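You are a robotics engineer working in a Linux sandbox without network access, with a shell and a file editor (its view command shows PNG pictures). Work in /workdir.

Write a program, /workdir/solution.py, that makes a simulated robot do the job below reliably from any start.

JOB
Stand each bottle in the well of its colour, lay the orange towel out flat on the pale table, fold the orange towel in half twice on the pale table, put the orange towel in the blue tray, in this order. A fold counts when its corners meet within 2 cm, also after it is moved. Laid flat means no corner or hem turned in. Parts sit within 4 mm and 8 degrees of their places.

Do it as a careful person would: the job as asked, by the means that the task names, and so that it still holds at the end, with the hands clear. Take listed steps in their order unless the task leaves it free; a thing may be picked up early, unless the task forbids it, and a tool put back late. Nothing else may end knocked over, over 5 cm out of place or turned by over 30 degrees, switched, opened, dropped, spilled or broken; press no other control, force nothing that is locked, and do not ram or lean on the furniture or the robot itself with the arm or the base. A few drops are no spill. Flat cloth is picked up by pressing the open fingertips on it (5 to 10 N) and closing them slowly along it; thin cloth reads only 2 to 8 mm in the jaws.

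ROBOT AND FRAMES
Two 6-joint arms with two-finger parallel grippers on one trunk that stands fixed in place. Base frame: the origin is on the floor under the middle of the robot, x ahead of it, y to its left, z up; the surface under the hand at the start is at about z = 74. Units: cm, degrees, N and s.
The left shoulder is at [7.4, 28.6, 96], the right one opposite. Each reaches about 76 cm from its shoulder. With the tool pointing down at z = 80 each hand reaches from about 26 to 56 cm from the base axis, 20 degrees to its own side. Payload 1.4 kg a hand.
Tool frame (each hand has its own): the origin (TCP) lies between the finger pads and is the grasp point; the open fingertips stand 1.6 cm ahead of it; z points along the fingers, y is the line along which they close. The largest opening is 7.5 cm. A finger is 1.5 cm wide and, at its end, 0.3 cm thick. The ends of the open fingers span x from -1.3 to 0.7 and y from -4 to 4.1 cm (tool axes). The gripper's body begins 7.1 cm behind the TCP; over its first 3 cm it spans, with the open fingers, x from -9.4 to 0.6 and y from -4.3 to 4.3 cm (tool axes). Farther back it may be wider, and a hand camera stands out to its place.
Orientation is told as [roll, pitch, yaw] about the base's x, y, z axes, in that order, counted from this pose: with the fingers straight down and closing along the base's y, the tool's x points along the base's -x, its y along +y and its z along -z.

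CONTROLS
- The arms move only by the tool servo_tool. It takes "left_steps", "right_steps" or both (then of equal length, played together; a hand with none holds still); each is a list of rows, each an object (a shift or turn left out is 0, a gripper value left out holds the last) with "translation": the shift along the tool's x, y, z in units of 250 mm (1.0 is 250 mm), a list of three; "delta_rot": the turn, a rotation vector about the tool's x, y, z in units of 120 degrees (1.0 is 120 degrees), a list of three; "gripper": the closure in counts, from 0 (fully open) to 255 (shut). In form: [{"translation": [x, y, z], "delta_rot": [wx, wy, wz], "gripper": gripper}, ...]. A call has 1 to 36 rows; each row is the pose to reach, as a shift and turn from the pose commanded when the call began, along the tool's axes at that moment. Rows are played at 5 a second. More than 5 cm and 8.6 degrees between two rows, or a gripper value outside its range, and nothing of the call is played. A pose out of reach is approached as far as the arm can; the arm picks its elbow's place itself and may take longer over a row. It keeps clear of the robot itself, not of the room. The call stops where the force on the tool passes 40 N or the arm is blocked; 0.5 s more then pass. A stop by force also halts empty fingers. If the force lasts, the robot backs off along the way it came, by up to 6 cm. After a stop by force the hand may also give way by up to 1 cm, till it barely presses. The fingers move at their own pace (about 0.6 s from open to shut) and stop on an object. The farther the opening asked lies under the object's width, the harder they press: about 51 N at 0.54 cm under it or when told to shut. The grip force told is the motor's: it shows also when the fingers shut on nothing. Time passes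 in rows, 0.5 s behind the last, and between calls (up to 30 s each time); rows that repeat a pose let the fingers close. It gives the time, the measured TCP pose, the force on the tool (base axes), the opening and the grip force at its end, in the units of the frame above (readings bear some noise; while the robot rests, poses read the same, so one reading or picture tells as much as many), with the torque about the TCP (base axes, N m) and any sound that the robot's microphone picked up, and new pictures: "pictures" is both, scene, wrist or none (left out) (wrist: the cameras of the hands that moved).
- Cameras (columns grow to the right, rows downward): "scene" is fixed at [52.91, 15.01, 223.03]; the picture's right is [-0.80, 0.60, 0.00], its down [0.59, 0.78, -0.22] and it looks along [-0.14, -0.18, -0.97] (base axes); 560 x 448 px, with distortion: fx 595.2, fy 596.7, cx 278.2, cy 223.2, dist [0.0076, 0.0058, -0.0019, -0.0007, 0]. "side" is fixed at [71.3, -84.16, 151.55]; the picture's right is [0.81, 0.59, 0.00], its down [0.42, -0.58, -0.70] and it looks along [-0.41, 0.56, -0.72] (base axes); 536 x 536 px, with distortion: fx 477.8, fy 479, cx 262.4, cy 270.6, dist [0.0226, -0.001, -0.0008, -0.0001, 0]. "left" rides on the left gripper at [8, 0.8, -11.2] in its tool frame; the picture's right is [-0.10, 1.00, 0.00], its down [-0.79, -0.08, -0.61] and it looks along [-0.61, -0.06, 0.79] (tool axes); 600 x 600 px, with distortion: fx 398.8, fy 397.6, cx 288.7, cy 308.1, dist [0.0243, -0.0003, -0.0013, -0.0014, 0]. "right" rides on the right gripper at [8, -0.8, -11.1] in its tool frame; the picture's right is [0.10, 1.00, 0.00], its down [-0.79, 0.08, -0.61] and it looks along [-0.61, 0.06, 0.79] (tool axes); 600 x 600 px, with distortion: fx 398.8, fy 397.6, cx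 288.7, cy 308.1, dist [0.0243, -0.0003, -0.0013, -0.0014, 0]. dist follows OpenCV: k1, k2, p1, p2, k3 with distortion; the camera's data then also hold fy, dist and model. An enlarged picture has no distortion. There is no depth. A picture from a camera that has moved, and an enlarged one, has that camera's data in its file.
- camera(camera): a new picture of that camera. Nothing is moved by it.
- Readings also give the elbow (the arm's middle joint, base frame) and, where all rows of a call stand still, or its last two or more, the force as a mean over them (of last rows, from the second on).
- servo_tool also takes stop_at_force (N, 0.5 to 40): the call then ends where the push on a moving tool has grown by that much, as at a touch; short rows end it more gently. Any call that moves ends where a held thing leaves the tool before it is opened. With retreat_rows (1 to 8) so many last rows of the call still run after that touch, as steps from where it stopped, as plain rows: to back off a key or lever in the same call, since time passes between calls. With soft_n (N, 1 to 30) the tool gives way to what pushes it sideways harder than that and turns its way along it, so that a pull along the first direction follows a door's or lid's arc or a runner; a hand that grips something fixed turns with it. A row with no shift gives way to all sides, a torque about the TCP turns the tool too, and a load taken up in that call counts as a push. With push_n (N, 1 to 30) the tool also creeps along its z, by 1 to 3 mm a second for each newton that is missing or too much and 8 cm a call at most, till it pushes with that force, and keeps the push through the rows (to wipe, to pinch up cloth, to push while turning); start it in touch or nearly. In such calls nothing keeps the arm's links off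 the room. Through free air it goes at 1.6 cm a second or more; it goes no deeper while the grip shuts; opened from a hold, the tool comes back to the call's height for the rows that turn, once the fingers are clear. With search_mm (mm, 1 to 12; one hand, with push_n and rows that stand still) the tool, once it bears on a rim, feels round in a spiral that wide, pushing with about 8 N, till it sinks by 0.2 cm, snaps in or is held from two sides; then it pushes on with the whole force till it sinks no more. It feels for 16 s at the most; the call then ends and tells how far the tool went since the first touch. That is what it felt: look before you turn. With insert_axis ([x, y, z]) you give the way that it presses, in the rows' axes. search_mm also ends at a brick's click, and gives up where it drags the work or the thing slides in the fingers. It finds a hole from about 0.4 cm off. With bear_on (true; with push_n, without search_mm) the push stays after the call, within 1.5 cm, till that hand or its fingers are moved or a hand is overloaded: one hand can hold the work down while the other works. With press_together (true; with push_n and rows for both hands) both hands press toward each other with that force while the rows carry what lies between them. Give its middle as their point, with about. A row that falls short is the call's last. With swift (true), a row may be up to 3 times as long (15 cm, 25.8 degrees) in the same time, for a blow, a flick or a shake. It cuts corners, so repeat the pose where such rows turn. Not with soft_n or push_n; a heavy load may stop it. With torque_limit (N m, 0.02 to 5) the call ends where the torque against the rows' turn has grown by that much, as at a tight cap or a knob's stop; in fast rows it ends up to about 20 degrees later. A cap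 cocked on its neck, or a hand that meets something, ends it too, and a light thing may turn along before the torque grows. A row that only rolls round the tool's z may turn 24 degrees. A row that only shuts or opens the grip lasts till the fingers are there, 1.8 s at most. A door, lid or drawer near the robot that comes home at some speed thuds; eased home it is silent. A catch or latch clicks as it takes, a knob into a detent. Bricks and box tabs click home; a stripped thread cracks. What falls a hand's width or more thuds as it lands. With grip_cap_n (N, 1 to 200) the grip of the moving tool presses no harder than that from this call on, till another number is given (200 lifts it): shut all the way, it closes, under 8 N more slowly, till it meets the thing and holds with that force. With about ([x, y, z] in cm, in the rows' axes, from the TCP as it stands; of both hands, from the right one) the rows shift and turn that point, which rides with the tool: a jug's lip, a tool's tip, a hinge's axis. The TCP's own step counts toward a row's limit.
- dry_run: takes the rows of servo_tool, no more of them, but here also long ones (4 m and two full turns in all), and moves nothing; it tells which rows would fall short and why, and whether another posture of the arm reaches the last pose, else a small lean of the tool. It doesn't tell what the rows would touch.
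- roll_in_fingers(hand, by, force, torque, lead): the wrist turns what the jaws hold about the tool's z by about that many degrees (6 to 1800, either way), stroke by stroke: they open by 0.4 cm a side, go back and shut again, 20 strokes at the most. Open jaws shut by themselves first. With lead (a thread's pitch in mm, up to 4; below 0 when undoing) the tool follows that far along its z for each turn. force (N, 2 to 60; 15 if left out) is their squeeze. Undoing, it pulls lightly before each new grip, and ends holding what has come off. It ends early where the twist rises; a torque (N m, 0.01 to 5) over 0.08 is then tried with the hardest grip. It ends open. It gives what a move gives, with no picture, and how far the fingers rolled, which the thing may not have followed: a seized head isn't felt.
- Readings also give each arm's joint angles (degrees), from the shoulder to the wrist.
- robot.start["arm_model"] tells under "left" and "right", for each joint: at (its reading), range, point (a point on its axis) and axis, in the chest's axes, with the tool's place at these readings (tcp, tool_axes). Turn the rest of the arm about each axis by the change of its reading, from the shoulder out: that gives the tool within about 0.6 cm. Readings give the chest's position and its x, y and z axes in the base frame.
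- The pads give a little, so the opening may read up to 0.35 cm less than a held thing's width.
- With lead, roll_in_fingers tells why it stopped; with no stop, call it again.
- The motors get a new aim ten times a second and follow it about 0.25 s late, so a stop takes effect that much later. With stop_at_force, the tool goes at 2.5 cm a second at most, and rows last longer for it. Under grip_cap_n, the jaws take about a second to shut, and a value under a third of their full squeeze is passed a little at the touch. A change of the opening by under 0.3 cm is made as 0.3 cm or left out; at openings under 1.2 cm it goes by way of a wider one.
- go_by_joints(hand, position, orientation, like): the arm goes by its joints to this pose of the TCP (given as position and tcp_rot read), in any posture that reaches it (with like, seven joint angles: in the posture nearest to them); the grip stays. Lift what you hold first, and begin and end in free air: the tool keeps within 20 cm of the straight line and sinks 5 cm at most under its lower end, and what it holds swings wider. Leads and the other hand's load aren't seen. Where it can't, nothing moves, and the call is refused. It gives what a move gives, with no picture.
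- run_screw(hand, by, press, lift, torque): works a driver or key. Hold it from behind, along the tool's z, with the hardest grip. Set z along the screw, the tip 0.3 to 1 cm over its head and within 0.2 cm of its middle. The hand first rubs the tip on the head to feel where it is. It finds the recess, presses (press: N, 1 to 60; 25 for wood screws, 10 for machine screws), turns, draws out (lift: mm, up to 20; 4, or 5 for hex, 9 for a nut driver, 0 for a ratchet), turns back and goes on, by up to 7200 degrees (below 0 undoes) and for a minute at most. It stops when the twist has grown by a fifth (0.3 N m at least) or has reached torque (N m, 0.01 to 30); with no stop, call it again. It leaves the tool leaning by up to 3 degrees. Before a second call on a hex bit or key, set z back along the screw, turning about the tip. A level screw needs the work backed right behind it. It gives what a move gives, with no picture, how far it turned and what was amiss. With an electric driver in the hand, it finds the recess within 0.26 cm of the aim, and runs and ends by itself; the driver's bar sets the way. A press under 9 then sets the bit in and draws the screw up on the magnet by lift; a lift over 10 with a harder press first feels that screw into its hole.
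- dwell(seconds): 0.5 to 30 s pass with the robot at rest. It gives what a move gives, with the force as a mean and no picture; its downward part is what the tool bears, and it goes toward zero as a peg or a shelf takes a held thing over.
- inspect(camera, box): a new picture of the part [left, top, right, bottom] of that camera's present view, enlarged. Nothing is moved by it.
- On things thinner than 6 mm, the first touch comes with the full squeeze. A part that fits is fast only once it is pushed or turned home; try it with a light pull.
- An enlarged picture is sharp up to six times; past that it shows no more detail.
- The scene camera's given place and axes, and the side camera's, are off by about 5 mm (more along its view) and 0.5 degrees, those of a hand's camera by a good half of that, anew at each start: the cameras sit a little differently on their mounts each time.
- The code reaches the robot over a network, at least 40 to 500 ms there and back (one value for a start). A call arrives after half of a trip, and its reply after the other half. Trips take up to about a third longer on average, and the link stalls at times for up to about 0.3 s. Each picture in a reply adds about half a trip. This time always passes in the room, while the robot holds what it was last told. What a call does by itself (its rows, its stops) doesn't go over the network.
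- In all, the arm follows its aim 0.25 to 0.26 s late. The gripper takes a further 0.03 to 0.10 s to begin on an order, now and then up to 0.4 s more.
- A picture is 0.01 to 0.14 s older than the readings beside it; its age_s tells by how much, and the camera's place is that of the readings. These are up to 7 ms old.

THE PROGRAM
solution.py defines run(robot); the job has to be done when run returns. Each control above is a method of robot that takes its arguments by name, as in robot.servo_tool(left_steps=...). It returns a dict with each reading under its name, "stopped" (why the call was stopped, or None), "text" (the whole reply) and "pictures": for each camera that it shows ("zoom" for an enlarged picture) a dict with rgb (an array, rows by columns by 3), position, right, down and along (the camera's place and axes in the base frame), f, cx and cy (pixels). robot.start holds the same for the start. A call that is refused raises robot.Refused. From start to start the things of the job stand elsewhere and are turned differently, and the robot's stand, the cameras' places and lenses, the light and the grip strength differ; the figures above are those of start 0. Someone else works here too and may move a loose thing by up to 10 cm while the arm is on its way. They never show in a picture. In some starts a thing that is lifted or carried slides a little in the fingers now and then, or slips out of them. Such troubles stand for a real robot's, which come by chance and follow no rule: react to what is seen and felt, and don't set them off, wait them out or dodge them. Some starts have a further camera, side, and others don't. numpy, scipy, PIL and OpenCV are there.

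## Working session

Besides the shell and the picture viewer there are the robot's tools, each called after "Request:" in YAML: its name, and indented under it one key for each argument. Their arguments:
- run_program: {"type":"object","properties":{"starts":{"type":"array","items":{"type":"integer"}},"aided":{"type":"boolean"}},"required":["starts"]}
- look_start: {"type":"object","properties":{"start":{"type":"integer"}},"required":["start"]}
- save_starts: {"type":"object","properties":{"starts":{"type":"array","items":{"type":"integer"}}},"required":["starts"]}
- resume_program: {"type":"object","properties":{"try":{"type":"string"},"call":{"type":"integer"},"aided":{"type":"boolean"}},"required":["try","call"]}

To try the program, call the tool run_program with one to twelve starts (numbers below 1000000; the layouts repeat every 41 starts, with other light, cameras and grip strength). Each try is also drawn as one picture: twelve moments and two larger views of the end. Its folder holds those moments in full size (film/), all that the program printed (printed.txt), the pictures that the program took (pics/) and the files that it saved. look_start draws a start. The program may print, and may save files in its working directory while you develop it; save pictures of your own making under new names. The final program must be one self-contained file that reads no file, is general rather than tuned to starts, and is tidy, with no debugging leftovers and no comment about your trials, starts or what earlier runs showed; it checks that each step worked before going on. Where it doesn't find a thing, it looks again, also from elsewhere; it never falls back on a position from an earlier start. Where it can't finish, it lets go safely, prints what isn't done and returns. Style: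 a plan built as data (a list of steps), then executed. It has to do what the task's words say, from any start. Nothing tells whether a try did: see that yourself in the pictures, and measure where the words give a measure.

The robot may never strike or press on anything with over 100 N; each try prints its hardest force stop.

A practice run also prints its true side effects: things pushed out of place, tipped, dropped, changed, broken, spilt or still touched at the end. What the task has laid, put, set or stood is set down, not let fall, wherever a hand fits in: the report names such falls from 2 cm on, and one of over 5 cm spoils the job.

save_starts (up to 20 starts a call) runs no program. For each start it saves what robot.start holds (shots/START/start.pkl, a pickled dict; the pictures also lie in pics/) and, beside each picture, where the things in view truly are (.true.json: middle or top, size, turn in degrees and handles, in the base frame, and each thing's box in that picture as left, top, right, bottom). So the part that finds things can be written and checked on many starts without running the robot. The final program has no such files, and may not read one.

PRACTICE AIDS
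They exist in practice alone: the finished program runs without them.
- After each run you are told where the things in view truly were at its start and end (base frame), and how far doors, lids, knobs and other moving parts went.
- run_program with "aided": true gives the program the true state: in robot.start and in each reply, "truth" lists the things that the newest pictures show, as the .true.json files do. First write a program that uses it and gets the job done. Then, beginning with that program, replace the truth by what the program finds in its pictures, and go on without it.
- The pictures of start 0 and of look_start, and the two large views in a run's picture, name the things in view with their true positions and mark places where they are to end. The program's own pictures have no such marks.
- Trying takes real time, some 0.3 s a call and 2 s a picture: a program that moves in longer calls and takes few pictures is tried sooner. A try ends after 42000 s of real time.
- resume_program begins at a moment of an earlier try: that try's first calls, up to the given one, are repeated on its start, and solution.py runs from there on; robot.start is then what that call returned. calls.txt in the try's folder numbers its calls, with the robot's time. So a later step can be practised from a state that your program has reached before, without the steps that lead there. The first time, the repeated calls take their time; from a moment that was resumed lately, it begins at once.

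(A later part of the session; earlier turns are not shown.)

```bash
cd /workdir && cat src/p4_see.py
```

```text
# ---------------------------------------------------------------- seeing rigid things

COLOURS = ("red", "purple", "yellow", "blue", "green")
# Hue, its tolerance and the least saturation, on logarithmic colour ratios.
HUES = {"red": (8, 20, 0.55), "purple": (-55, 25, 0.33), "yellow": (85, 13, 0.6),
        "blue": (-140, 18, 0.4), "green": (135, 22, 0.55), "orange": (49, 19, 0.52),
        "pale blue": (-157, 14, 0.22)}
TABLE = Grid((12, -85), (88, 64), 0.25)
BENCH = Grid((13, -12), (64, 64), 0.125)
DIRECTIONS = circle(1, count=36)[:, :2].T

BOTTLE_RADIUS, BOTTLE_HEIGHT = 1.45, 8.0
BOTTLE = np.vstack([circle(1.3), circle(1.42, 0.15), circle(1.42, 5.8), circle(0.83, 7.95)])
HOLDER_SIZE, BOARD_SIZE, TRAY_SIZE = np.array([[24.4, 5.6, 2.8], [26, 19, 0.9], [33, 24, 3.5]])
BOARD_Z = TABLE_Z + BOARD_SIZE[2]
WELLS = np.outer(np.arange(-2, 3), [4.8, 0, 0])
RING_RADIUS, WELL_DEPTH = 1.91, 2.3
TRAY = np.vstack([corner + circle(2.2, z) for corner in rectangle(*TRAY_SIZE[:2] - 4.4)
                  for z in (2.0, TRAY_SIZE[2])])

# The pose of the holder's top face, and the place on it of each colour's well.
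Holder = namedtuple("Holder", "pose wells")


def tint(view):
    return -np.diff(np.log(blurred(view.rgb, 0.7) * view.balance + 8), axis=-1) - [0.04, 0.08]


def coloured(view, colour):
    hue, tolerance, least = HUES[colour]
    tints = tint(view)
    return (abs(wrapped(bearing(tints) - hue)) < tolerance) & (norm(tints) > least)


def mask_from_above(view, mask, grid, z=TABLE_Z):
    return view.from_above(mask.astype(np.float32), grid, z) > 0.5


def broad_patches(view, colour):
    """Where a scene view shows more of a colour than a bottle has, with a margin."""
    broad = morph(mask_from_above(view, coloured(view, colour), TABLE), cv2.MORPH_ERODE, 9)
    return sample(morph(broad, cv2.MORPH_DILATE, 18), TABLE.pixel(view.table_points())) > 0.5


def wooden(view):
    tints = tint(view)
    return ((abs(bearing(tints) - 65) < 25) & (abs(norm(tints) - 0.33) < 0.2)
            & (view.rgb[..., 1] * view.balance[1] > 55))


def moved(pose, change):
    """A pose that is shifted along the base's axes and turned about its own."""
    return Pose(pose.p + change[:3], pose.R @ turn_by(change[3:]))


def fit_outline(view, mask, shape, guess, spread, hidden=None):
    """The misfit and the pose at which a convex shape has the outline of the mask.

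    spread tells how far each of the pose's six values may be from the guess.
    """
    outline = cv2.convexHull(np.argwhere(mask)[:, ::-1])[:, 0]
    seen = outline @ DIRECTIONS
    unseen = view.rgb.max(-1) == 0 if hidden is None else hidden | (view.rgb.max(-1) == 0)
    unseen[[0, -1]] = unseen[:, [0, -1]] = True
    cut_off = sample(morph(unseen, cv2.MORPH_DILATE, 3), outline[seen.argmax(0)]) > 0
    scale = norm(guess.p - view.pose.p) / view.K[0, 0]

    def misses(values):
        points = placed(moved(guess, values * spread), shape)
        over = (view.pixel(points) @ DIRECTIONS).max(0) - seen.max(0) - 0.3
        return np.where(cut_off, np.minimum(over, 0), over)

    values = least_squares(lambda v: np.r_[misses(v) / 1.5, v], np.zeros(6), loss="soft_l1",
                           max_nfev=25).x
    return scale * np.sqrt(np.mean(misses(values) ** 2)), moved(guess, values * spread)


def ring_masks(view, grid, z):
    """For each colour, its thin traces on a grid."""
    masks = [mask_from_above(view, coloured(view, colour), grid, z) for colour in COLOURS]
    radius = round(0.45 / grid.step)
    return [mask & ~morph(morph(mask, cv2.MORPH_ERODE, radius), cv2.MORPH_DILATE, radius + 2)
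            for mask in masks]


def find_holder(view):
    top = BOARD_Z + HOLDER_SIZE[2]
    off_ring = abs(norm(Grid.around([0, 0], 2.7, BENCH.step).points(0)) - RING_RADIUS)
    kernel = (off_ring < 0.25) / np.sum(off_ring < 0.25)
    rings = np.stack([cv2.filter2D(mask.astype(np.float32), -1, kernel)
                      for mask in ring_masks(view, BENCH, top)], -1)
    best = rings.max(-1)
    middles = BENCH.point(np.c_[np.unravel_index(np.argsort(-best, None)[:400], best.shape)], top)
    rows = middles[:, None, None] + WELLS @ turn_by(-np.arange(180)[:, None] * UP)
    scores = sample(best, BENCH.pixel(rows).reshape(len(middles), -1, 2)).reshape(-1, 5).sum(-1)
    if scores.max() < 1.0:
        raise Trouble("the bottle holder is not in sight")
    row = rows.reshape(-1, 5, 3)[scores.argmax()]
    order = linear_sum_assignment(-sample(rings, BENCH.pixel(row)))[1]
    wells = {COLOURS[k]: well for k, well in zip(order, WELLS)}
    return fit_holder(view, Holder(frame(row[2], bearing(row[4] - row[0])), wells))


def fit_holder(view, holder):
    """The holder where this view shows its rings, which must be near where they are expected."""
    grid = Grid.around(holder.pose.p, 13.5, 0.06)
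    spread = np.array([0.7, 0.7, 0.25, 1.0, 2.0, 2.0])
    traces = [grid.point(np.argwhere(mask)[::3], holder.pose.p[2])
              for mask in ring_masks(view, grid, holder.pose.p[2])]
    wells = np.repeat([holder.wells[colour] for colour in COLOURS], list(map(len, traces)), axis=0)
    rays = np.vstack(traces) - view.pose.p

    def off_ring(values):
        pose = moved(holder.pose, values * spread)
        eye, slopes = local(pose, view.pose.p), rays @ pose.R
        return norm(eye - slopes * eye[2] / slopes[:, 2:] - wells) - RING_RADIUS

    values = np.zeros(6)
    for band in (1.2, 0.6, 0.35):
        near = abs(off_ring(values)) < band
        if near.sum() < 250:
            raise Trouble("the bottle holder is not where it was")
        weights = near * 40 / norm(rays)
        values = least_squares(lambda v: np.r_[weights * off_ring(v), v], values).x
    if near.sum() < 0.75 * np.sum(abs(off_ring(values)) < 0.8):
        raise Trouble("the bottle holder is not where it was")
    dbg("holder fit", near.sum(), np.sum(abs(off_ring(values)) < 0.8), off_ring(values)[near].std(), values * spread)  #dbg
    return holder._replace(pose=moved(holder.pose, values * spread))


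def bottle_mask(view, colour, holder, region, barred=False):
    """What a view shows of a bottle within the hull of some points, without its well's ring."""
    mask = coloured(view, colour) & (hull_mask(view.rgb.shape, view.pixel(region)) > barred)
    well = holder.wells[colour]
    scale = view.K[0, 0] / norm(placed(holder.pose, well) - view.pose.p)
    marks = np.vstack([well + circle(2.7), well + rectangle(4, 5.6) - 2.5 * UP])
    mask &= (~hull_mask(mask.shape, view.pixel(placed(holder.pose, marks)))
             | morph(mask, cv2.MORPH_OPEN, int(np.ceil(0.33 * scale))))
    scale = view.K[0, 0] / norm(np.mean(region, axis=0) - view.pose.p)
    parts = patches(mask, 0.25 * scale ** 2)
    if not parts or parts[0].sum() < 2 * scale ** 2:
        raise Trouble(f"the {colour} bottle is not in sight")
    apart = cv2.distanceTransform((~parts[0]).astype(np.uint8), cv2.DIST_L2, 3) / scale
    return np.any([part for part in parts if apart[part].min() < 2.9], axis=0)


def lying_pose(spot, facing):
    return Pose(spot + BOTTLE_RADIUS * UP - BOTTLE_HEIGHT / 2 * heading(facing),
                turn_by(np.multiply.outer(facing, UP)) @ turn("y", 90))


def stands(bottle):
    return bottle.R[2, 2] > 0.7


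def refit_bottle(view, mask, guess, hidden=None):
    """Fit a resting bottle, which can only be shifted and turned on what bears it."""
    spread = np.array([3, 3, 0, 0 if stands(guess) else 30, 0, 0])
    return fit_outline(view, mask, BOTTLE, guess, spread, hidden)


def find_bottle(view, room, colour):
    """The pose of a bottle: its origin is the middle of its bottom, and z points to its cap."""
    region = placed(room.wall, rectangle(90, 100) + [0, -50.8, 2])
    mask = bottle_mask(view, colour, room.holder, region, broad_patches(view, "pale blue"))
    middle = np.argwhere(mask).mean(0)[::-1]
    foot = view.point(middle, BOARD_Z + 3.8)
    trace = view.point(np.argwhere(mask)[:, ::-1], TABLE_Z + BOTTLE_RADIUS)
    along = bearing(np.linalg.eigh(np.cov(trace.T))[1][:, 2])
    foot, spot = (at_height(point, room.ground(point)) for point in (foot, trace.mean(0)))
    guesses = [frame(foot, 0), lying_pose(spot, along), lying_pose(spot, along + 180)]
    others = np.any([coloured(view, other) for other in COLOURS if other != colour], axis=0)
    fits = [refit_bottle(view, mask, guess, others) for guess in guesses]
    misfit, pose = min(fits, key=lambda fit: fit[0])
    dbg("bottle", colour, [round(fit[0], 2) for fit in fits], pose.p, pose.R[:, 2])  #dbg
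    if misfit > 0.65:
        raise Trouble(f"the {colour} bottle cannot be made out")
    return pose


def find_board(view, holder):
    """The pose of the board under the holder, from its four faint edges."""
    grid = Grid.around(holder.pose.p, 38, 0.2)
    bare = morph(mask_from_above(view, wooden(view), grid, BOARD_Z), cv2.MORPH_ERODE, 3)
    shades = np.dstack([np.log(view.rgb.mean(2) + 8), 3 * tint(view)]).astype(np.float32)
    shades = blurred(view.from_above(shades, grid, BOARD_Z), 1.0)
    slopes = [bare[..., None] * np.clip(np.gradient(shades, axis=k), -0.03, 0.03) for k in (0, 1)]
    cells = np.round(BOARD_SIZE[:2] / grid.step).astype(int)
    offsets = grid.points(0) - at_height(holder.pose.p, 0)
    candidates = []
    for yaw in np.arange(0, 180, 2):
        R = turn("z", yaw)
        pixels = grid.pixel(holder.pose.p + offsets @ R.T)
        score = -9.0 * (norm(offsets) > 20)
        for k, window in enumerate([(cells[1], 1), (1, cells[0])]):
            across = sample(R[0, k] * slopes[0] + R[1, k] * slopes[1], pixels)
            edge = np.sqrt(norm(cv2.blur(across, window)))
            score += np.roll(edge, cells[k] // 2, k) + np.roll(edge, -cells[k] // 2, k)
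        middle = holder.pose.p + R @ offsets.reshape(-1, 3)[score.argmax()]
        candidates.append((score.max(), Pose(at_height(middle, TABLE_Z), R)))
    return max(candidates, key=lambda candidate: candidate[0])[1]


def find_wall(view):
    """A frame at the table's left end, where a wall stands; its y points into the wall."""
    wood = morph(mask_from_above(view, wooden(view), TABLE), cv2.MORPH_OPEN, 3)
    top = (patches(wood) or [wood])[0]
    rows = np.arange(30, 200, 5)
    ends = TABLE.point(np.c_[rows, top.shape[1] - top[rows, ::-1].argmax(1)])
    lines = [frame(end, facing) for end in ends for facing in range(-4, 5)]

    def support(line):
        beyond = local(line, ends)[:, 1]
        return np.sum(abs(beyond) < 0.3) - 2 * np.sum(beyond > 1)

    return shifted(max(lines, key=support), [0, 0.7, 0])


def find_tray(view, hidden):
    region = hull_mask(view.rgb.shape, view.pixel(TABLE.corners()))
    scale = view.K[0, 0] / (view.pose.p[2] - TABLE_Z)
    parts = patches(morph(coloured(view, "pale blue") & region, cv2.MORPH_OPEN, 2), 150 * scale ** 2)
    if not parts:
        raise Trouble("the blue tray is not in sight")
    trace = view.point(np.argwhere(parts[0])[:, ::-1], TABLE_Z + TRAY_SIZE[2])
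    middle, _, yaw = cv2.minAreaRect(trace[:, :2].astype(np.float32))
    misfit, pose = min((fit_outline(view, parts[0], TRAY, frame(at_height(middle, TABLE_Z), facing),
                                    np.array([20, 20, 0, 0, 0, 60]), hidden | coloured(view, "orange"))
                        for facing in (yaw, yaw + 90)), key=lambda fit: fit[0])
    dbg("tray", misfit, pose.p, bearing(pose.R[:, 0]))  #dbg
    if misfit > 0.8:
        raise Trouble("the blue tray cannot be made out")
    return pose


def slab(pose, size, rounding=0.0):
    return Box(shifted(pose, size[2] / 2 * UP), size / 2 - rounding, rounding)


class Room:
    """Where the rigid things were last seen."""

    def __init__(self):
        self.wall = self.board = self.tray = self.holder = self.held = None
        self.bottles = {}
        self.cloth = np.zeros((0, 3))

    def off_towel(self, points):
        return np.min(norm(points[:, None] - self.cloth), axis=1, initial=99)

    def ground(self, point):
        on_board = np.all(abs(local(self.board, point))[..., :2] < BOARD_SIZE[:2] / 2, -1)
        return np.where(on_board, BOARD_Z, TABLE_Z)

    def well(self, colour):
        return placed(self.holder.pose, self.holder.wells[colour])

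    def seated(self, colour):
        bottle = self.bottles.get(colour)
        return bool(bottle and stands(bottle) and norm((bottle.p - self.well(colour))[:2]) < 1.0)

    def obstacles(self, but=()):
        boxes = {colour: Box(Pose(placed(bottle, 4 * UP), bottle.R), 2.8 * UP, BOTTLE_RADIUS)
                 for colour, bottle in self.bottles.items()}
        if self.wall:
            boxes["wall"] = slab(shifted(self.wall, [0, 5, -10]), np.array([200, 10, 200]))
        if self.holder:
            boxes["holder"] = slab(shifted(self.holder.pose, -HOLDER_SIZE[2] * UP), HOLDER_SIZE)
        if self.board:
            boxes["board"] = slab(self.board, BOARD_SIZE)
        if self.tray:
            boxes["tray"] = slab(self.tray, TRAY_SIZE, 0.5)
        return [box for name, box in boxes.items() if name not in but]
```

```bash
cd /workdir && cat src/p5_bottles.py src/p9_job.py src/dbg.py src/tb.py
```

```text
# ---------------------------------------------------------------- bottles

BOTTLE_SQUEEZE = 40
YAWS = np.arange(0, 360, 15)

# The hand, the tool's pose in the bottle's frame, the jaws' opening and where the bottle goes.
Transfer = namedtuple("Transfer", "hand grip opening place")
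Held = namedtuple("Held", "hand colour grip")


def joined(a, b):
    """Pose b, given in the frame of pose a, in the base frame."""
    return Pose(a.p + (a.R @ b.p[..., None])[..., 0], a.R @ b.R)


def inverted(pose):
    return Pose(-pose.p @ pose.R, pose.R.T)


def aloft(pose):
    return Pose(at_height(pose.p, TRAVEL_Z + 2.5), pose.R)


def search_table(rig, room):
    """Find the wall and the towel; gives points that take in the bottles and their holder."""
    clear_view(rig, Grid((17, -15), (55, 55), 4).points(), room.obstacles())
    view, points = rig.look(TABLE.corners()), TABLE.points()
    room.wall = room.wall or find_wall(view)

    def where(mask):
        return points[morph(mask_from_above(view, mask, TABLE), cv2.MORPH_OPEN, 2)][::7]

    room.cloth = where(coloured(view, "orange") & broad_patches(view, "orange"))
    white = (norm(tint(view)) < 0.12) & (view.rgb[..., 1] * view.balance[1] > 100)
    things = where(np.any([coloured(view, colour) for colour in COLOURS] + [white], axis=0)
                   & ~broad_patches(view, "pale blue"))
    things = things[np.all((things[:, :2] > [16, -35]) & (things[:, :2] < 72), axis=1)
                    & (local(room.wall, things)[:, 1] < -1.5) & ~behind_arms(rig, things)]
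    if not len(things):
        raise Trouble("the bottles are not in sight")
    return (things[:, None] + circle(5, count=8)).reshape(-1, 3)


def survey_bench(rig, room):
    """Find the holder, the board and the bottles in a scene view."""
    raise_hands(rig, room.obstacles())
    if len(room.bottles) < len(COLOURS):
        extent = search_table(rig, room)
    else:
        extent = np.vstack([bottle.p + circle(11, count=8) for bottle in room.bottles.values()]
                           + [placed(room.holder.pose, rectangle(34, 16))])
    clear_view(rig, extent[extent[:, 0] > 16], room.obstacles())
    view = rig.look(extent)
    room.bottles = {}
    room.holder = find_holder(view)
    room.board = find_board(view, room.holder)
    for colour in COLOURS:
        if not room.held or colour != room.held.colour:
            with contextlib.suppress(Trouble):
                room.bottles[colour] = find_bottle(view, room, colour)


def reach_cost(rig, hand, poses, obstacles, opening):
    """The cost of coming down to these poses from above."""
    rise = aloft(poses).p - poses.p
    return sum(weight * awkwardness(rig, hand, shifted(poses, share * rise), obstacles, opening)
               for share, weight in ((0, 1), (0.35, 0.2), (1, 0.5)))


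def plan_transfer(rig, room, colour, leans, spins, height, places, place_costs=0.0):
    """The cost of the easiest way to take a bottle to one of these places, and that way."""
    obstacles, openings, plans = room.obstacles(but=[colour]), (5.0, 3.8), []
    for hand, lean in itertools.product(HANDS, leans):
        grips = Pose(np.tile(height * UP, (len(spins), 1)), attitude(spins, lean))
        picks = joined(room.bottles[colour], grips)
        taking = np.array([reach_cost(rig, hand, picks, obstacles, opening) + 5 - opening
                           for opening in openings])
        if np.isinf(taking.min()):
            continue
        ends = joined(places, chosen(grips, 0))
        total = (taking[..., None] + reach_cost(rig, hand, ends, obstacles, 3.9) + place_costs
                 + (norm(inverse(hand, picks)[:, None] - inverse(hand, ends)) / 200) ** 2)
        wide, k, m = np.unravel_index(total.argmin(), total.shape)
        place = joined(chosen(ends, m), inverted(chosen(grips, k)))
        plans.append((total.min() + ((lean - np.median(leans)) / 25) ** 2 + 2 * (hand == "right"),
                      Transfer(hand, chosen(grips, k), openings[wide], place)))
    return min(plans, key=lambda plan: plan[0], default=(np.inf, None))


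def see_bottle(view, room, colour, guess):
    """What a hand camera shows of a bottle near a guess, and where parts of it may be hidden."""
    region = np.vstack([circle(BOTTLE_RADIUS + 2, z) for z in (-2, BOTTLE_HEIGHT + 2)])
    mask = bottle_mask(view, colour, room.holder, placed(guess, region))
    dark = ((view.rgb * view.balance).max(-1) < 75) & ~mask
    others = [morph(coloured(view, other), cv2.MORPH_OPEN, 7) for other in COLOURS if other != colour]
    return mask, np.any([morph(dark, cv2.MORPH_OPEN, 2)] + others, axis=0)


def holds_bottle(rig, room):
    return bool(room.held) and 2.3 < rig.arms[room.held.hand].opening < 3.2


def fetch_bottle(rig, room, colour, transfer):
    """Pick a bottle up and bring it high over its place."""
    hand, bottle = transfer.hand, room.bottles[colour]
    make_way(rig, opposite(hand), room.obstacles())
    approach(rig, {hand: aloft(joined(bottle, transfer.grip))}, room.obstacles(),
             opening=transfer.opening)
    view = rig.hand_view(hand)
    mask, hidden = see_bottle(view, room, colour, bottle)
    misfit, seen = refit_bottle(view, mask, bottle, hidden)
    dbg("before grip", colour, misfit, seen.p - bottle.p); dbg_bottle(view, mask, seen, room)  #dbg
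    if misfit > 0.6 or norm(seen.p - bottle.p) > 1.6:
        raise Trouble(f"the {colour} bottle is not where it was")
    pick = joined(seen, transfer.grip)
    descend(rig, hand, pick, 0.3)
    rig.set_jaws([hand], 0.0, rest=2, grip_cap_n=BOTTLE_SQUEEZE)
    if rig.arms[hand].opening > 2.9:
        rig.call("dwell", seconds=0.7)
    room.held = Held(hand, colour, joined(inverted(seen), rig.arms[hand].pose))
    if not holds_bottle(rig, room):
        raise Trouble(f"the {hand} hand missed the {colour} bottle")
    del room.bottles[colour]
    rig.go(hand, shifted(pick, 1.5 * UP), aloft(pick))
    approach(rig, {hand: aloft(joined(transfer.place, transfer.grip))}, room.obstacles())


def measure_grip(rig, room, view):
    """See in the hand's camera how the held bottle sits, for it may have slid."""
    hand, colour, grip = room.held
    if not holds_bottle(rig, room):
        raise Trouble(f"the {colour} bottle has left the {hand} hand")
    tool = rig.arms[hand].pose
    pivot = frame(grip.p[2] * UP, bearing(grip.R[:, 1]) - 90)
    guess = joined(joined(tool, inverted(grip)), pivot)
    guess = shifted(guess, -local(tool, guess.p)[1] * tool.R[:, 1])
    mask, hidden = see_bottle(view, room, colour, joined(guess, inverted(pivot)))
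    for swivel, tolerance in ((0, 0.13), (4, 0.2)):
        misfit, seen = fit_outline(view, mask, BOTTLE - pivot.p, guess,
                                   np.array([0.25, 0.1, 0.15, 0, swivel, 0]), hidden)
        dbg("in hand", colour, misfit, local(guess, seen.p), turn_vector(guess.R.T @ seen.R)); dbg_bottle(view, mask, joined(seen, inverted(pivot)), room)  #dbg
        if misfit < tolerance:
            room.held = Held(hand, colour, joined(joined(pivot, inverted(seen)), tool))
            break


def held_pose(rig, room):
    return joined(rig.arms[room.held.hand].pose, inverted(room.held.grip))


def lower_bottle(rig, room, place, up):
    """Lower the held bottle slowly to the level of a place; gives how far it stays above."""
    hand = room.held.hand
    drop = (held_pose(rig, room).p - place.p) @ up + 0.1
    rig.move({hand: [shifted(rig.arms[hand].aim, -drop * up)]}, speed=3, loaded=True)
    dbg("lowered", local(place, held_pose(rig, room).p))  #dbg
    return (held_pose(rig, room).p - place.p) @ up


def release_bottle(rig, room, place):
    hand, room.bottles[room.held.colour] = room.held.hand, place
    rig.set_jaws([hand], 3.9, grip_cap_n=200, loaded=True)
    room.held = None
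    rig.move({hand: [shifted(rig.arms[hand].aim, z * UP) for z in (1.5, 4.5)]})
    raise_hands(rig, room.obstacles(), [hand])


def set_bottle_down(rig, room, place):
    measure_grip(rig, room, rig.hand_view(room.held.hand))
    descend(rig, room.held.hand, shifted(joined(place, room.held.grip), 0.6 * UP), 0.5)
    lower_bottle(rig, room, place, UP)
    release_bottle(rig, room, place)


def insert_bottle(rig, room, colour):
    """Take a standing bottle to its well, and see that it stands there."""
    def over_well(height, facing=0):
        R = room.holder.pose.R
        return Pose(room.well(colour) + height * R[:, 2], R @ turn("z", facing))

    cost, transfer = plan_transfer(rig, room, colour, range(-40, 41, 10), YAWS, 5.2,
                                   stacked([over_well(-WELL_DEPTH, yaw) for yaw in YAWS]))
    if np.isinf(cost):
        raise Trouble(f"no grip takes the {colour} bottle to its well")
    hand, arm = transfer.hand, rig.arms[transfer.hand]
    facing = bearing(transfer.place.R[:, 0] @ room.holder.pose.R)
    dbg("INSERT", colour, cost, hand, transfer.grip.R[:, 2], transfer.opening)  #dbg
    fetch_bottle(rig, room, colour, transfer)
    for tolerance in (0.3, 0.1):
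        view = rig.hand_view(hand)
        room.holder = fit_holder(view, room.holder)
        measure_grip(rig, room, view)
        descend(rig, hand, joined(over_well(0.6, facing), room.held.grip), tolerance)
    dbg("aligned", local(over_well(0), held_pose(rig, room).p))  #dbg
    up = room.holder.pose.R[:, 2]
    for depth in (0.8, WELL_DEPTH):
        short = lower_bottle(rig, room, over_well(-depth), up)
        if short > 0.3 + 0.2 * depth:
            rig.move({hand: [shifted(arm.aim, short * up)]}, loaded=True)
            rig.move({hand: [arm.aim]}, rest=2, push_n=6, search_mm=5,
                     insert_axis=(-up @ arm.aim.R).tolist())
            dbg("SEARCHED", local(over_well(0), held_pose(rig, room).p))  #dbg
            break
    if local(over_well(-WELL_DEPTH), held_pose(rig, room).p)[2] > 1.1:
        raise Trouble(f"the {colour} bottle does not go into its well")
    release_bottle(rig, room, over_well(-WELL_DEPTH))
    view = rig.hand_view(hand)
    mask, hidden = see_bottle(view, room, colour, room.bottles[colour])
    room.bottles[colour] = refit_bottle(view, mask, room.bottles[colour], hidden)[1]
    dbg("seated", local(over_well(0), room.bottles[colour].p)); dbg_bottle(view, mask, room.bottles[colour], room)  #dbg


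def free_places(room, colour, near, upright):
    """Poses in which a bottle can be put down with room around it, and a cost for each."""
    radius = BOTTLE_RADIUS if upright else BOTTLE_HEIGHT / 2
    spots = Grid((23, -6), (58, 56), 3).points().reshape(-1, 3)
    grounds = room.ground(spots[:, None] + circle(radius + 1.2, count=12))
    spots = at_height(spots, grounds[:, 0])
    gap = np.min([box_distance(box, spots + 2 * UP) for box in room.obstacles(but=[colour, "board"])]
                 + [room.off_towel(spots)], axis=0)
    cost = 4 * np.clip(1 - (gap - radius) / 7, 0, 1) ** 2 + (norm(spots - near) / 40) ** 2
    fit = (np.ptp(grounds, axis=1) == 0) & (gap > radius + 1.5)
    spot, yaw = combinations(np.flatnonzero(fit), YAWS[::2]).astype(int)
    if upright:
        return Pose(spots[spot], turn_by(yaw[:, None] * UP)), cost[spot]
    return lying_pose(spots[spot], yaw), cost[spot]


def park_bottle(rig, room):
    """Put the held bottle down on a free place."""
    (hand, colour, grip), now = room.held, held_pose(rig, room)
    places, costs = free_places(room, colour, now.p, stands(now))
    costs += reach_cost(rig, hand, joined(places, grip), room.obstacles(), 3.9)
    if np.isinf(costs.min()):
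        raise Trouble(f"there is no place to put the {colour} bottle down")
    place = chosen(places, costs.argmin())
    approach(rig, {hand: aloft(joined(place, grip))}, room.obstacles())
    set_bottle_down(rig, room, place)


def part_bottles(rig, room, colour):
    """Open the fingers in the groove between a lying bottle and its neighbour."""
    middles = {name: placed(bottle, 3 * UP) for name, bottle in room.bottles.items()
               if not stands(bottle)}
    pair = sorted(middles, key=lambda name: norm(middles[name] - middles[colour]))[:2]
    groove = np.mean([middles[name] for name in pair], axis=0) + 1.05 * UP
    flip, lean = combinations((0, 180), range(-40, 41, 10))
    poses = tip_pose(groove, attitude(bearing(room.bottles[colour].R[:, 2]) + flip, lean))
    costs = {hand: awkwardness(rig, hand, poses, room.obstacles(but=pair), 3.0) + (lean / 25) ** 2
             for hand in HANDS}
    hand = min(HANDS, key=lambda name: costs[name].min())
    if not 2 < norm(middles[pair[0]] - middles[pair[-1]]) < 4.8 or np.isinf(costs[hand].min()):
        raise Trouble(f"the {colour} bottle lies where no hand can take it")
    pose = chosen(poses, costs[hand].argmin())
    make_way(rig, opposite(hand), room.obstacles())
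    approach(rig, {hand: aloft(pose)}, room.obstacles(), opening=0.0)
    descend(rig, hand, shifted(pose, 1.2 * UP), 0.2)
    pose = shifted(rig.arms[hand].aim, -1.2 * UP)
    rig.go(hand, pose, opening=[0, 0, 1.3, 1.7, 2.1, 2.5, 2.9], loaded=True)
    rig.hand_view(hand)  #dbg
    rig.go(hand, aloft(pose))
    survey_bench(rig, room)


def plan_righting(rig, room, colour):
    """How to stand a lying bottle on a free place, or else lay it where that can be done."""
    def best(leans, height, places, costs):
        few = np.argsort(costs)[:900]
        return min((plan_transfer(rig, room, colour, sign * leans, [spin], height,
                                  chosen(places, few), costs[few])
                    for sign, spin in ((1, 0), (-1, 180))), key=lambda plan: plan[0])

    near = room.bottles[colour].p
    cost, transfer = best(np.arange(36, 61, 6), 4.6, *free_places(room, colour, near, True))
    if cost < 12:
        return cost, transfer
    places, costs = free_places(room, colour, near, False)
    later = np.min([reach_cost(rig, hand, joined(places, Pose(4.6 * UP, attitude(0, 48))),
                               room.obstacles(but=[colour]), 5.0) + (hand == "right")
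                    for hand in HANDS], axis=0)
    return best(np.arange(60, 121, 15), 3.0, places, costs + 2 * later)


def seat_bottle(rig, room, colour):
    """Stand a bottle in its well, by way of other places if it lies."""
    for _ in range(4):
        if colour not in room.bottles:
            raise Trouble(f"the {colour} bottle is not in sight")
        if stands(room.bottles[colour]):
            insert_bottle(rig, room, colour)
            return
        cost, transfer = plan_righting(rig, room, colour)
        if np.isinf(cost):
            dbg("PART", colour)  #dbg
            part_bottles(rig, room, colour)
        else:
            dbg("STAND", colour, cost, transfer.hand, transfer.grip.R[:, 2], transfer.opening, transfer.place.p, stands(transfer.place))  #dbg
            fetch_bottle(rig, room, colour, transfer)
            set_bottle_down(rig, room, transfer.place)


def bottle_order(room):
    """Standing bottles first, and of the lying ones those with the fewest neighbours."""
    def rank(colour):
        bottle = room.bottles.get(colour)
        if not bottle:
            return 9
        return 0 if stands(bottle) else sum(norm(other.p - bottle.p) < 4.5
                                            for other in room.bottles.values())

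    return sorted(COLOURS, key=rank)


# ---------------------------------------------------------------- the job

# act makes one attempt, done looks at its outcome, and recover makes ready for another attempt.
Step = namedtuple("Step", "name act done recover attempts")


def recover_bottles(rig, room):
    if not holds_bottle(rig, room):
        room.held = None
        rig.set_jaws(HANDS, 3.9, grip_cap_n=200)
    survey_bench(rig, room)
    if room.held:
        park_bottle(rig, room)


def bottle_steps(room):
    return [Step(f"stand the {colour} bottle in its well", partial(seat_bottle, colour=colour),
                 lambda rig, room, colour=colour: room.seated(colour), recover_bottles, 6)
            for colour in bottle_order(room)]


def carry_out(rig, room, step):
    for attempt in range(step.attempts):
        try:
            if attempt:
                step.recover(rig, room)
            if not step.done(rig, room):
                step.act(rig, room)
            if step.done(rig, room):
                dbg("DONE", step.name)  #dbg
                return True
            print(f"{step.name}: the check failed")
            dbg("CHECK FAILED", step.name)  #dbg
        except Trouble as trouble:
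            print(f"{step.name}: {trouble}")
            dbg("TROUBLE", trouble)  #dbg
    return False

# ---- development only
import pickle, traceback, sys, time
np.set_printoptions(precision=2, suppress=True, linewidth=220)
_LOG = open('log.txt', 'w', buffering=1)
_S = dict(n=0, t=0, truth={}, views=0, last=None)
def _f(x): return round(float(x), 2) if isinstance(x, (float, np.floating)) else x
def dbg(*a): print('[%d %.0fs]' % (_S['n'], _S['t']), *map(_f, a), file=_LOG)
def dbg_move(rig, hand, goal, reply, options):
    arm = rig.arms[hand]
    dbg('   mv', hand[0], 'tip', arm.tip, 'err', arm.read.p - goal.p, norm(turn_vector(goal.R.T @ arm.read.R)), 'F', arm.force, 'w', arm.opening, options or '', reply['stopped'] or '',
        [l for l in reply['text'].split('\n') if not l.startswith(('left_', 'right_', 'chest', 'time', 'left joints', 'right joints', 'stopped in'))] or '')
def dbg_view(rig, view, name):
    _S['views'] += 1
    view.id = _S['n']
    with open('views.pkl', 'ab') as f:
        pickle.dump(dict(n=_S['n'], name=name, jpg=cv2.imencode('.jpg', view.rgb, [1, 97, cv2.IMWRITE_JPEG_SAMPLING_FACTOR, cv2.IMWRITE_JPEG_SAMPLING_FACTOR_444])[1], K=view.K, pose=tuple(view.pose), balance=view.balance, truth=dict(_S['truth']),
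                         tools={h: tuple(a.pose) for h, a in rig.arms.items()}, openings={h: a.opening for h, a in rig.arms.items()}), f)
def dbg_img(name, rgb): cv2.imwrite('d%03d_%s.jpg' % (_S['n'], name), np.ascontiguousarray(rgb[..., ::-1]))
def truth(name): return _S['truth'].get(name)
def _take_truth(reply):
    for t in reply.get('truth') or []: _S['truth'][t['name']] = t
_call = Rig.call
def _logged(self, control, **k):
    _S['n'] += 1
    reply = _call(self, control, **k)
    _S['t'] = reply.get('time', _S['t']); _S['last'] = reply
    _take_truth(reply)
    return reply
Rig.call = _logged
def save_cal(rig):
    pickle.dump(dict(errors={h: a.errors for h, a in rig.arms.items()}, scene=tuple(rig.scene.pose), balance=rig.balance), open('cal.pkl', 'wb'))
def dbg_bottle(view, mask, pose, room):
    im = view.rgb.copy(); im[morph(mask, cv2.MORPH_GRADIENT, 1) & mask] = (0, 255, 255)
    cv2.polylines(im, [cv2.convexHull(np.round(view.pixel(placed(pose, BOTTLE))).astype(np.int32))], True, (255, 0, 255), 1)
    for w in WELLS: cv2.polylines(im, [np.round(np.clip(view.pixel(placed(room.holder.pose, w + circle(2.125))), -9000, 9000)).astype(np.int32)], True, (0, 0, 0), 1)
    dbg_img('b', im)
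def run(robot):
    _take_truth(robot.start);rig=Rig(robot);room=Room()
    calibrate(rig);save_cal(rig)
    survey_bench(rig,room)
    for step in bottle_steps(room): carry_out(rig,room,step._replace(attempts=3))
    survey_bench(rig,room);print([room.seated(c) for c in COLOURS])
```

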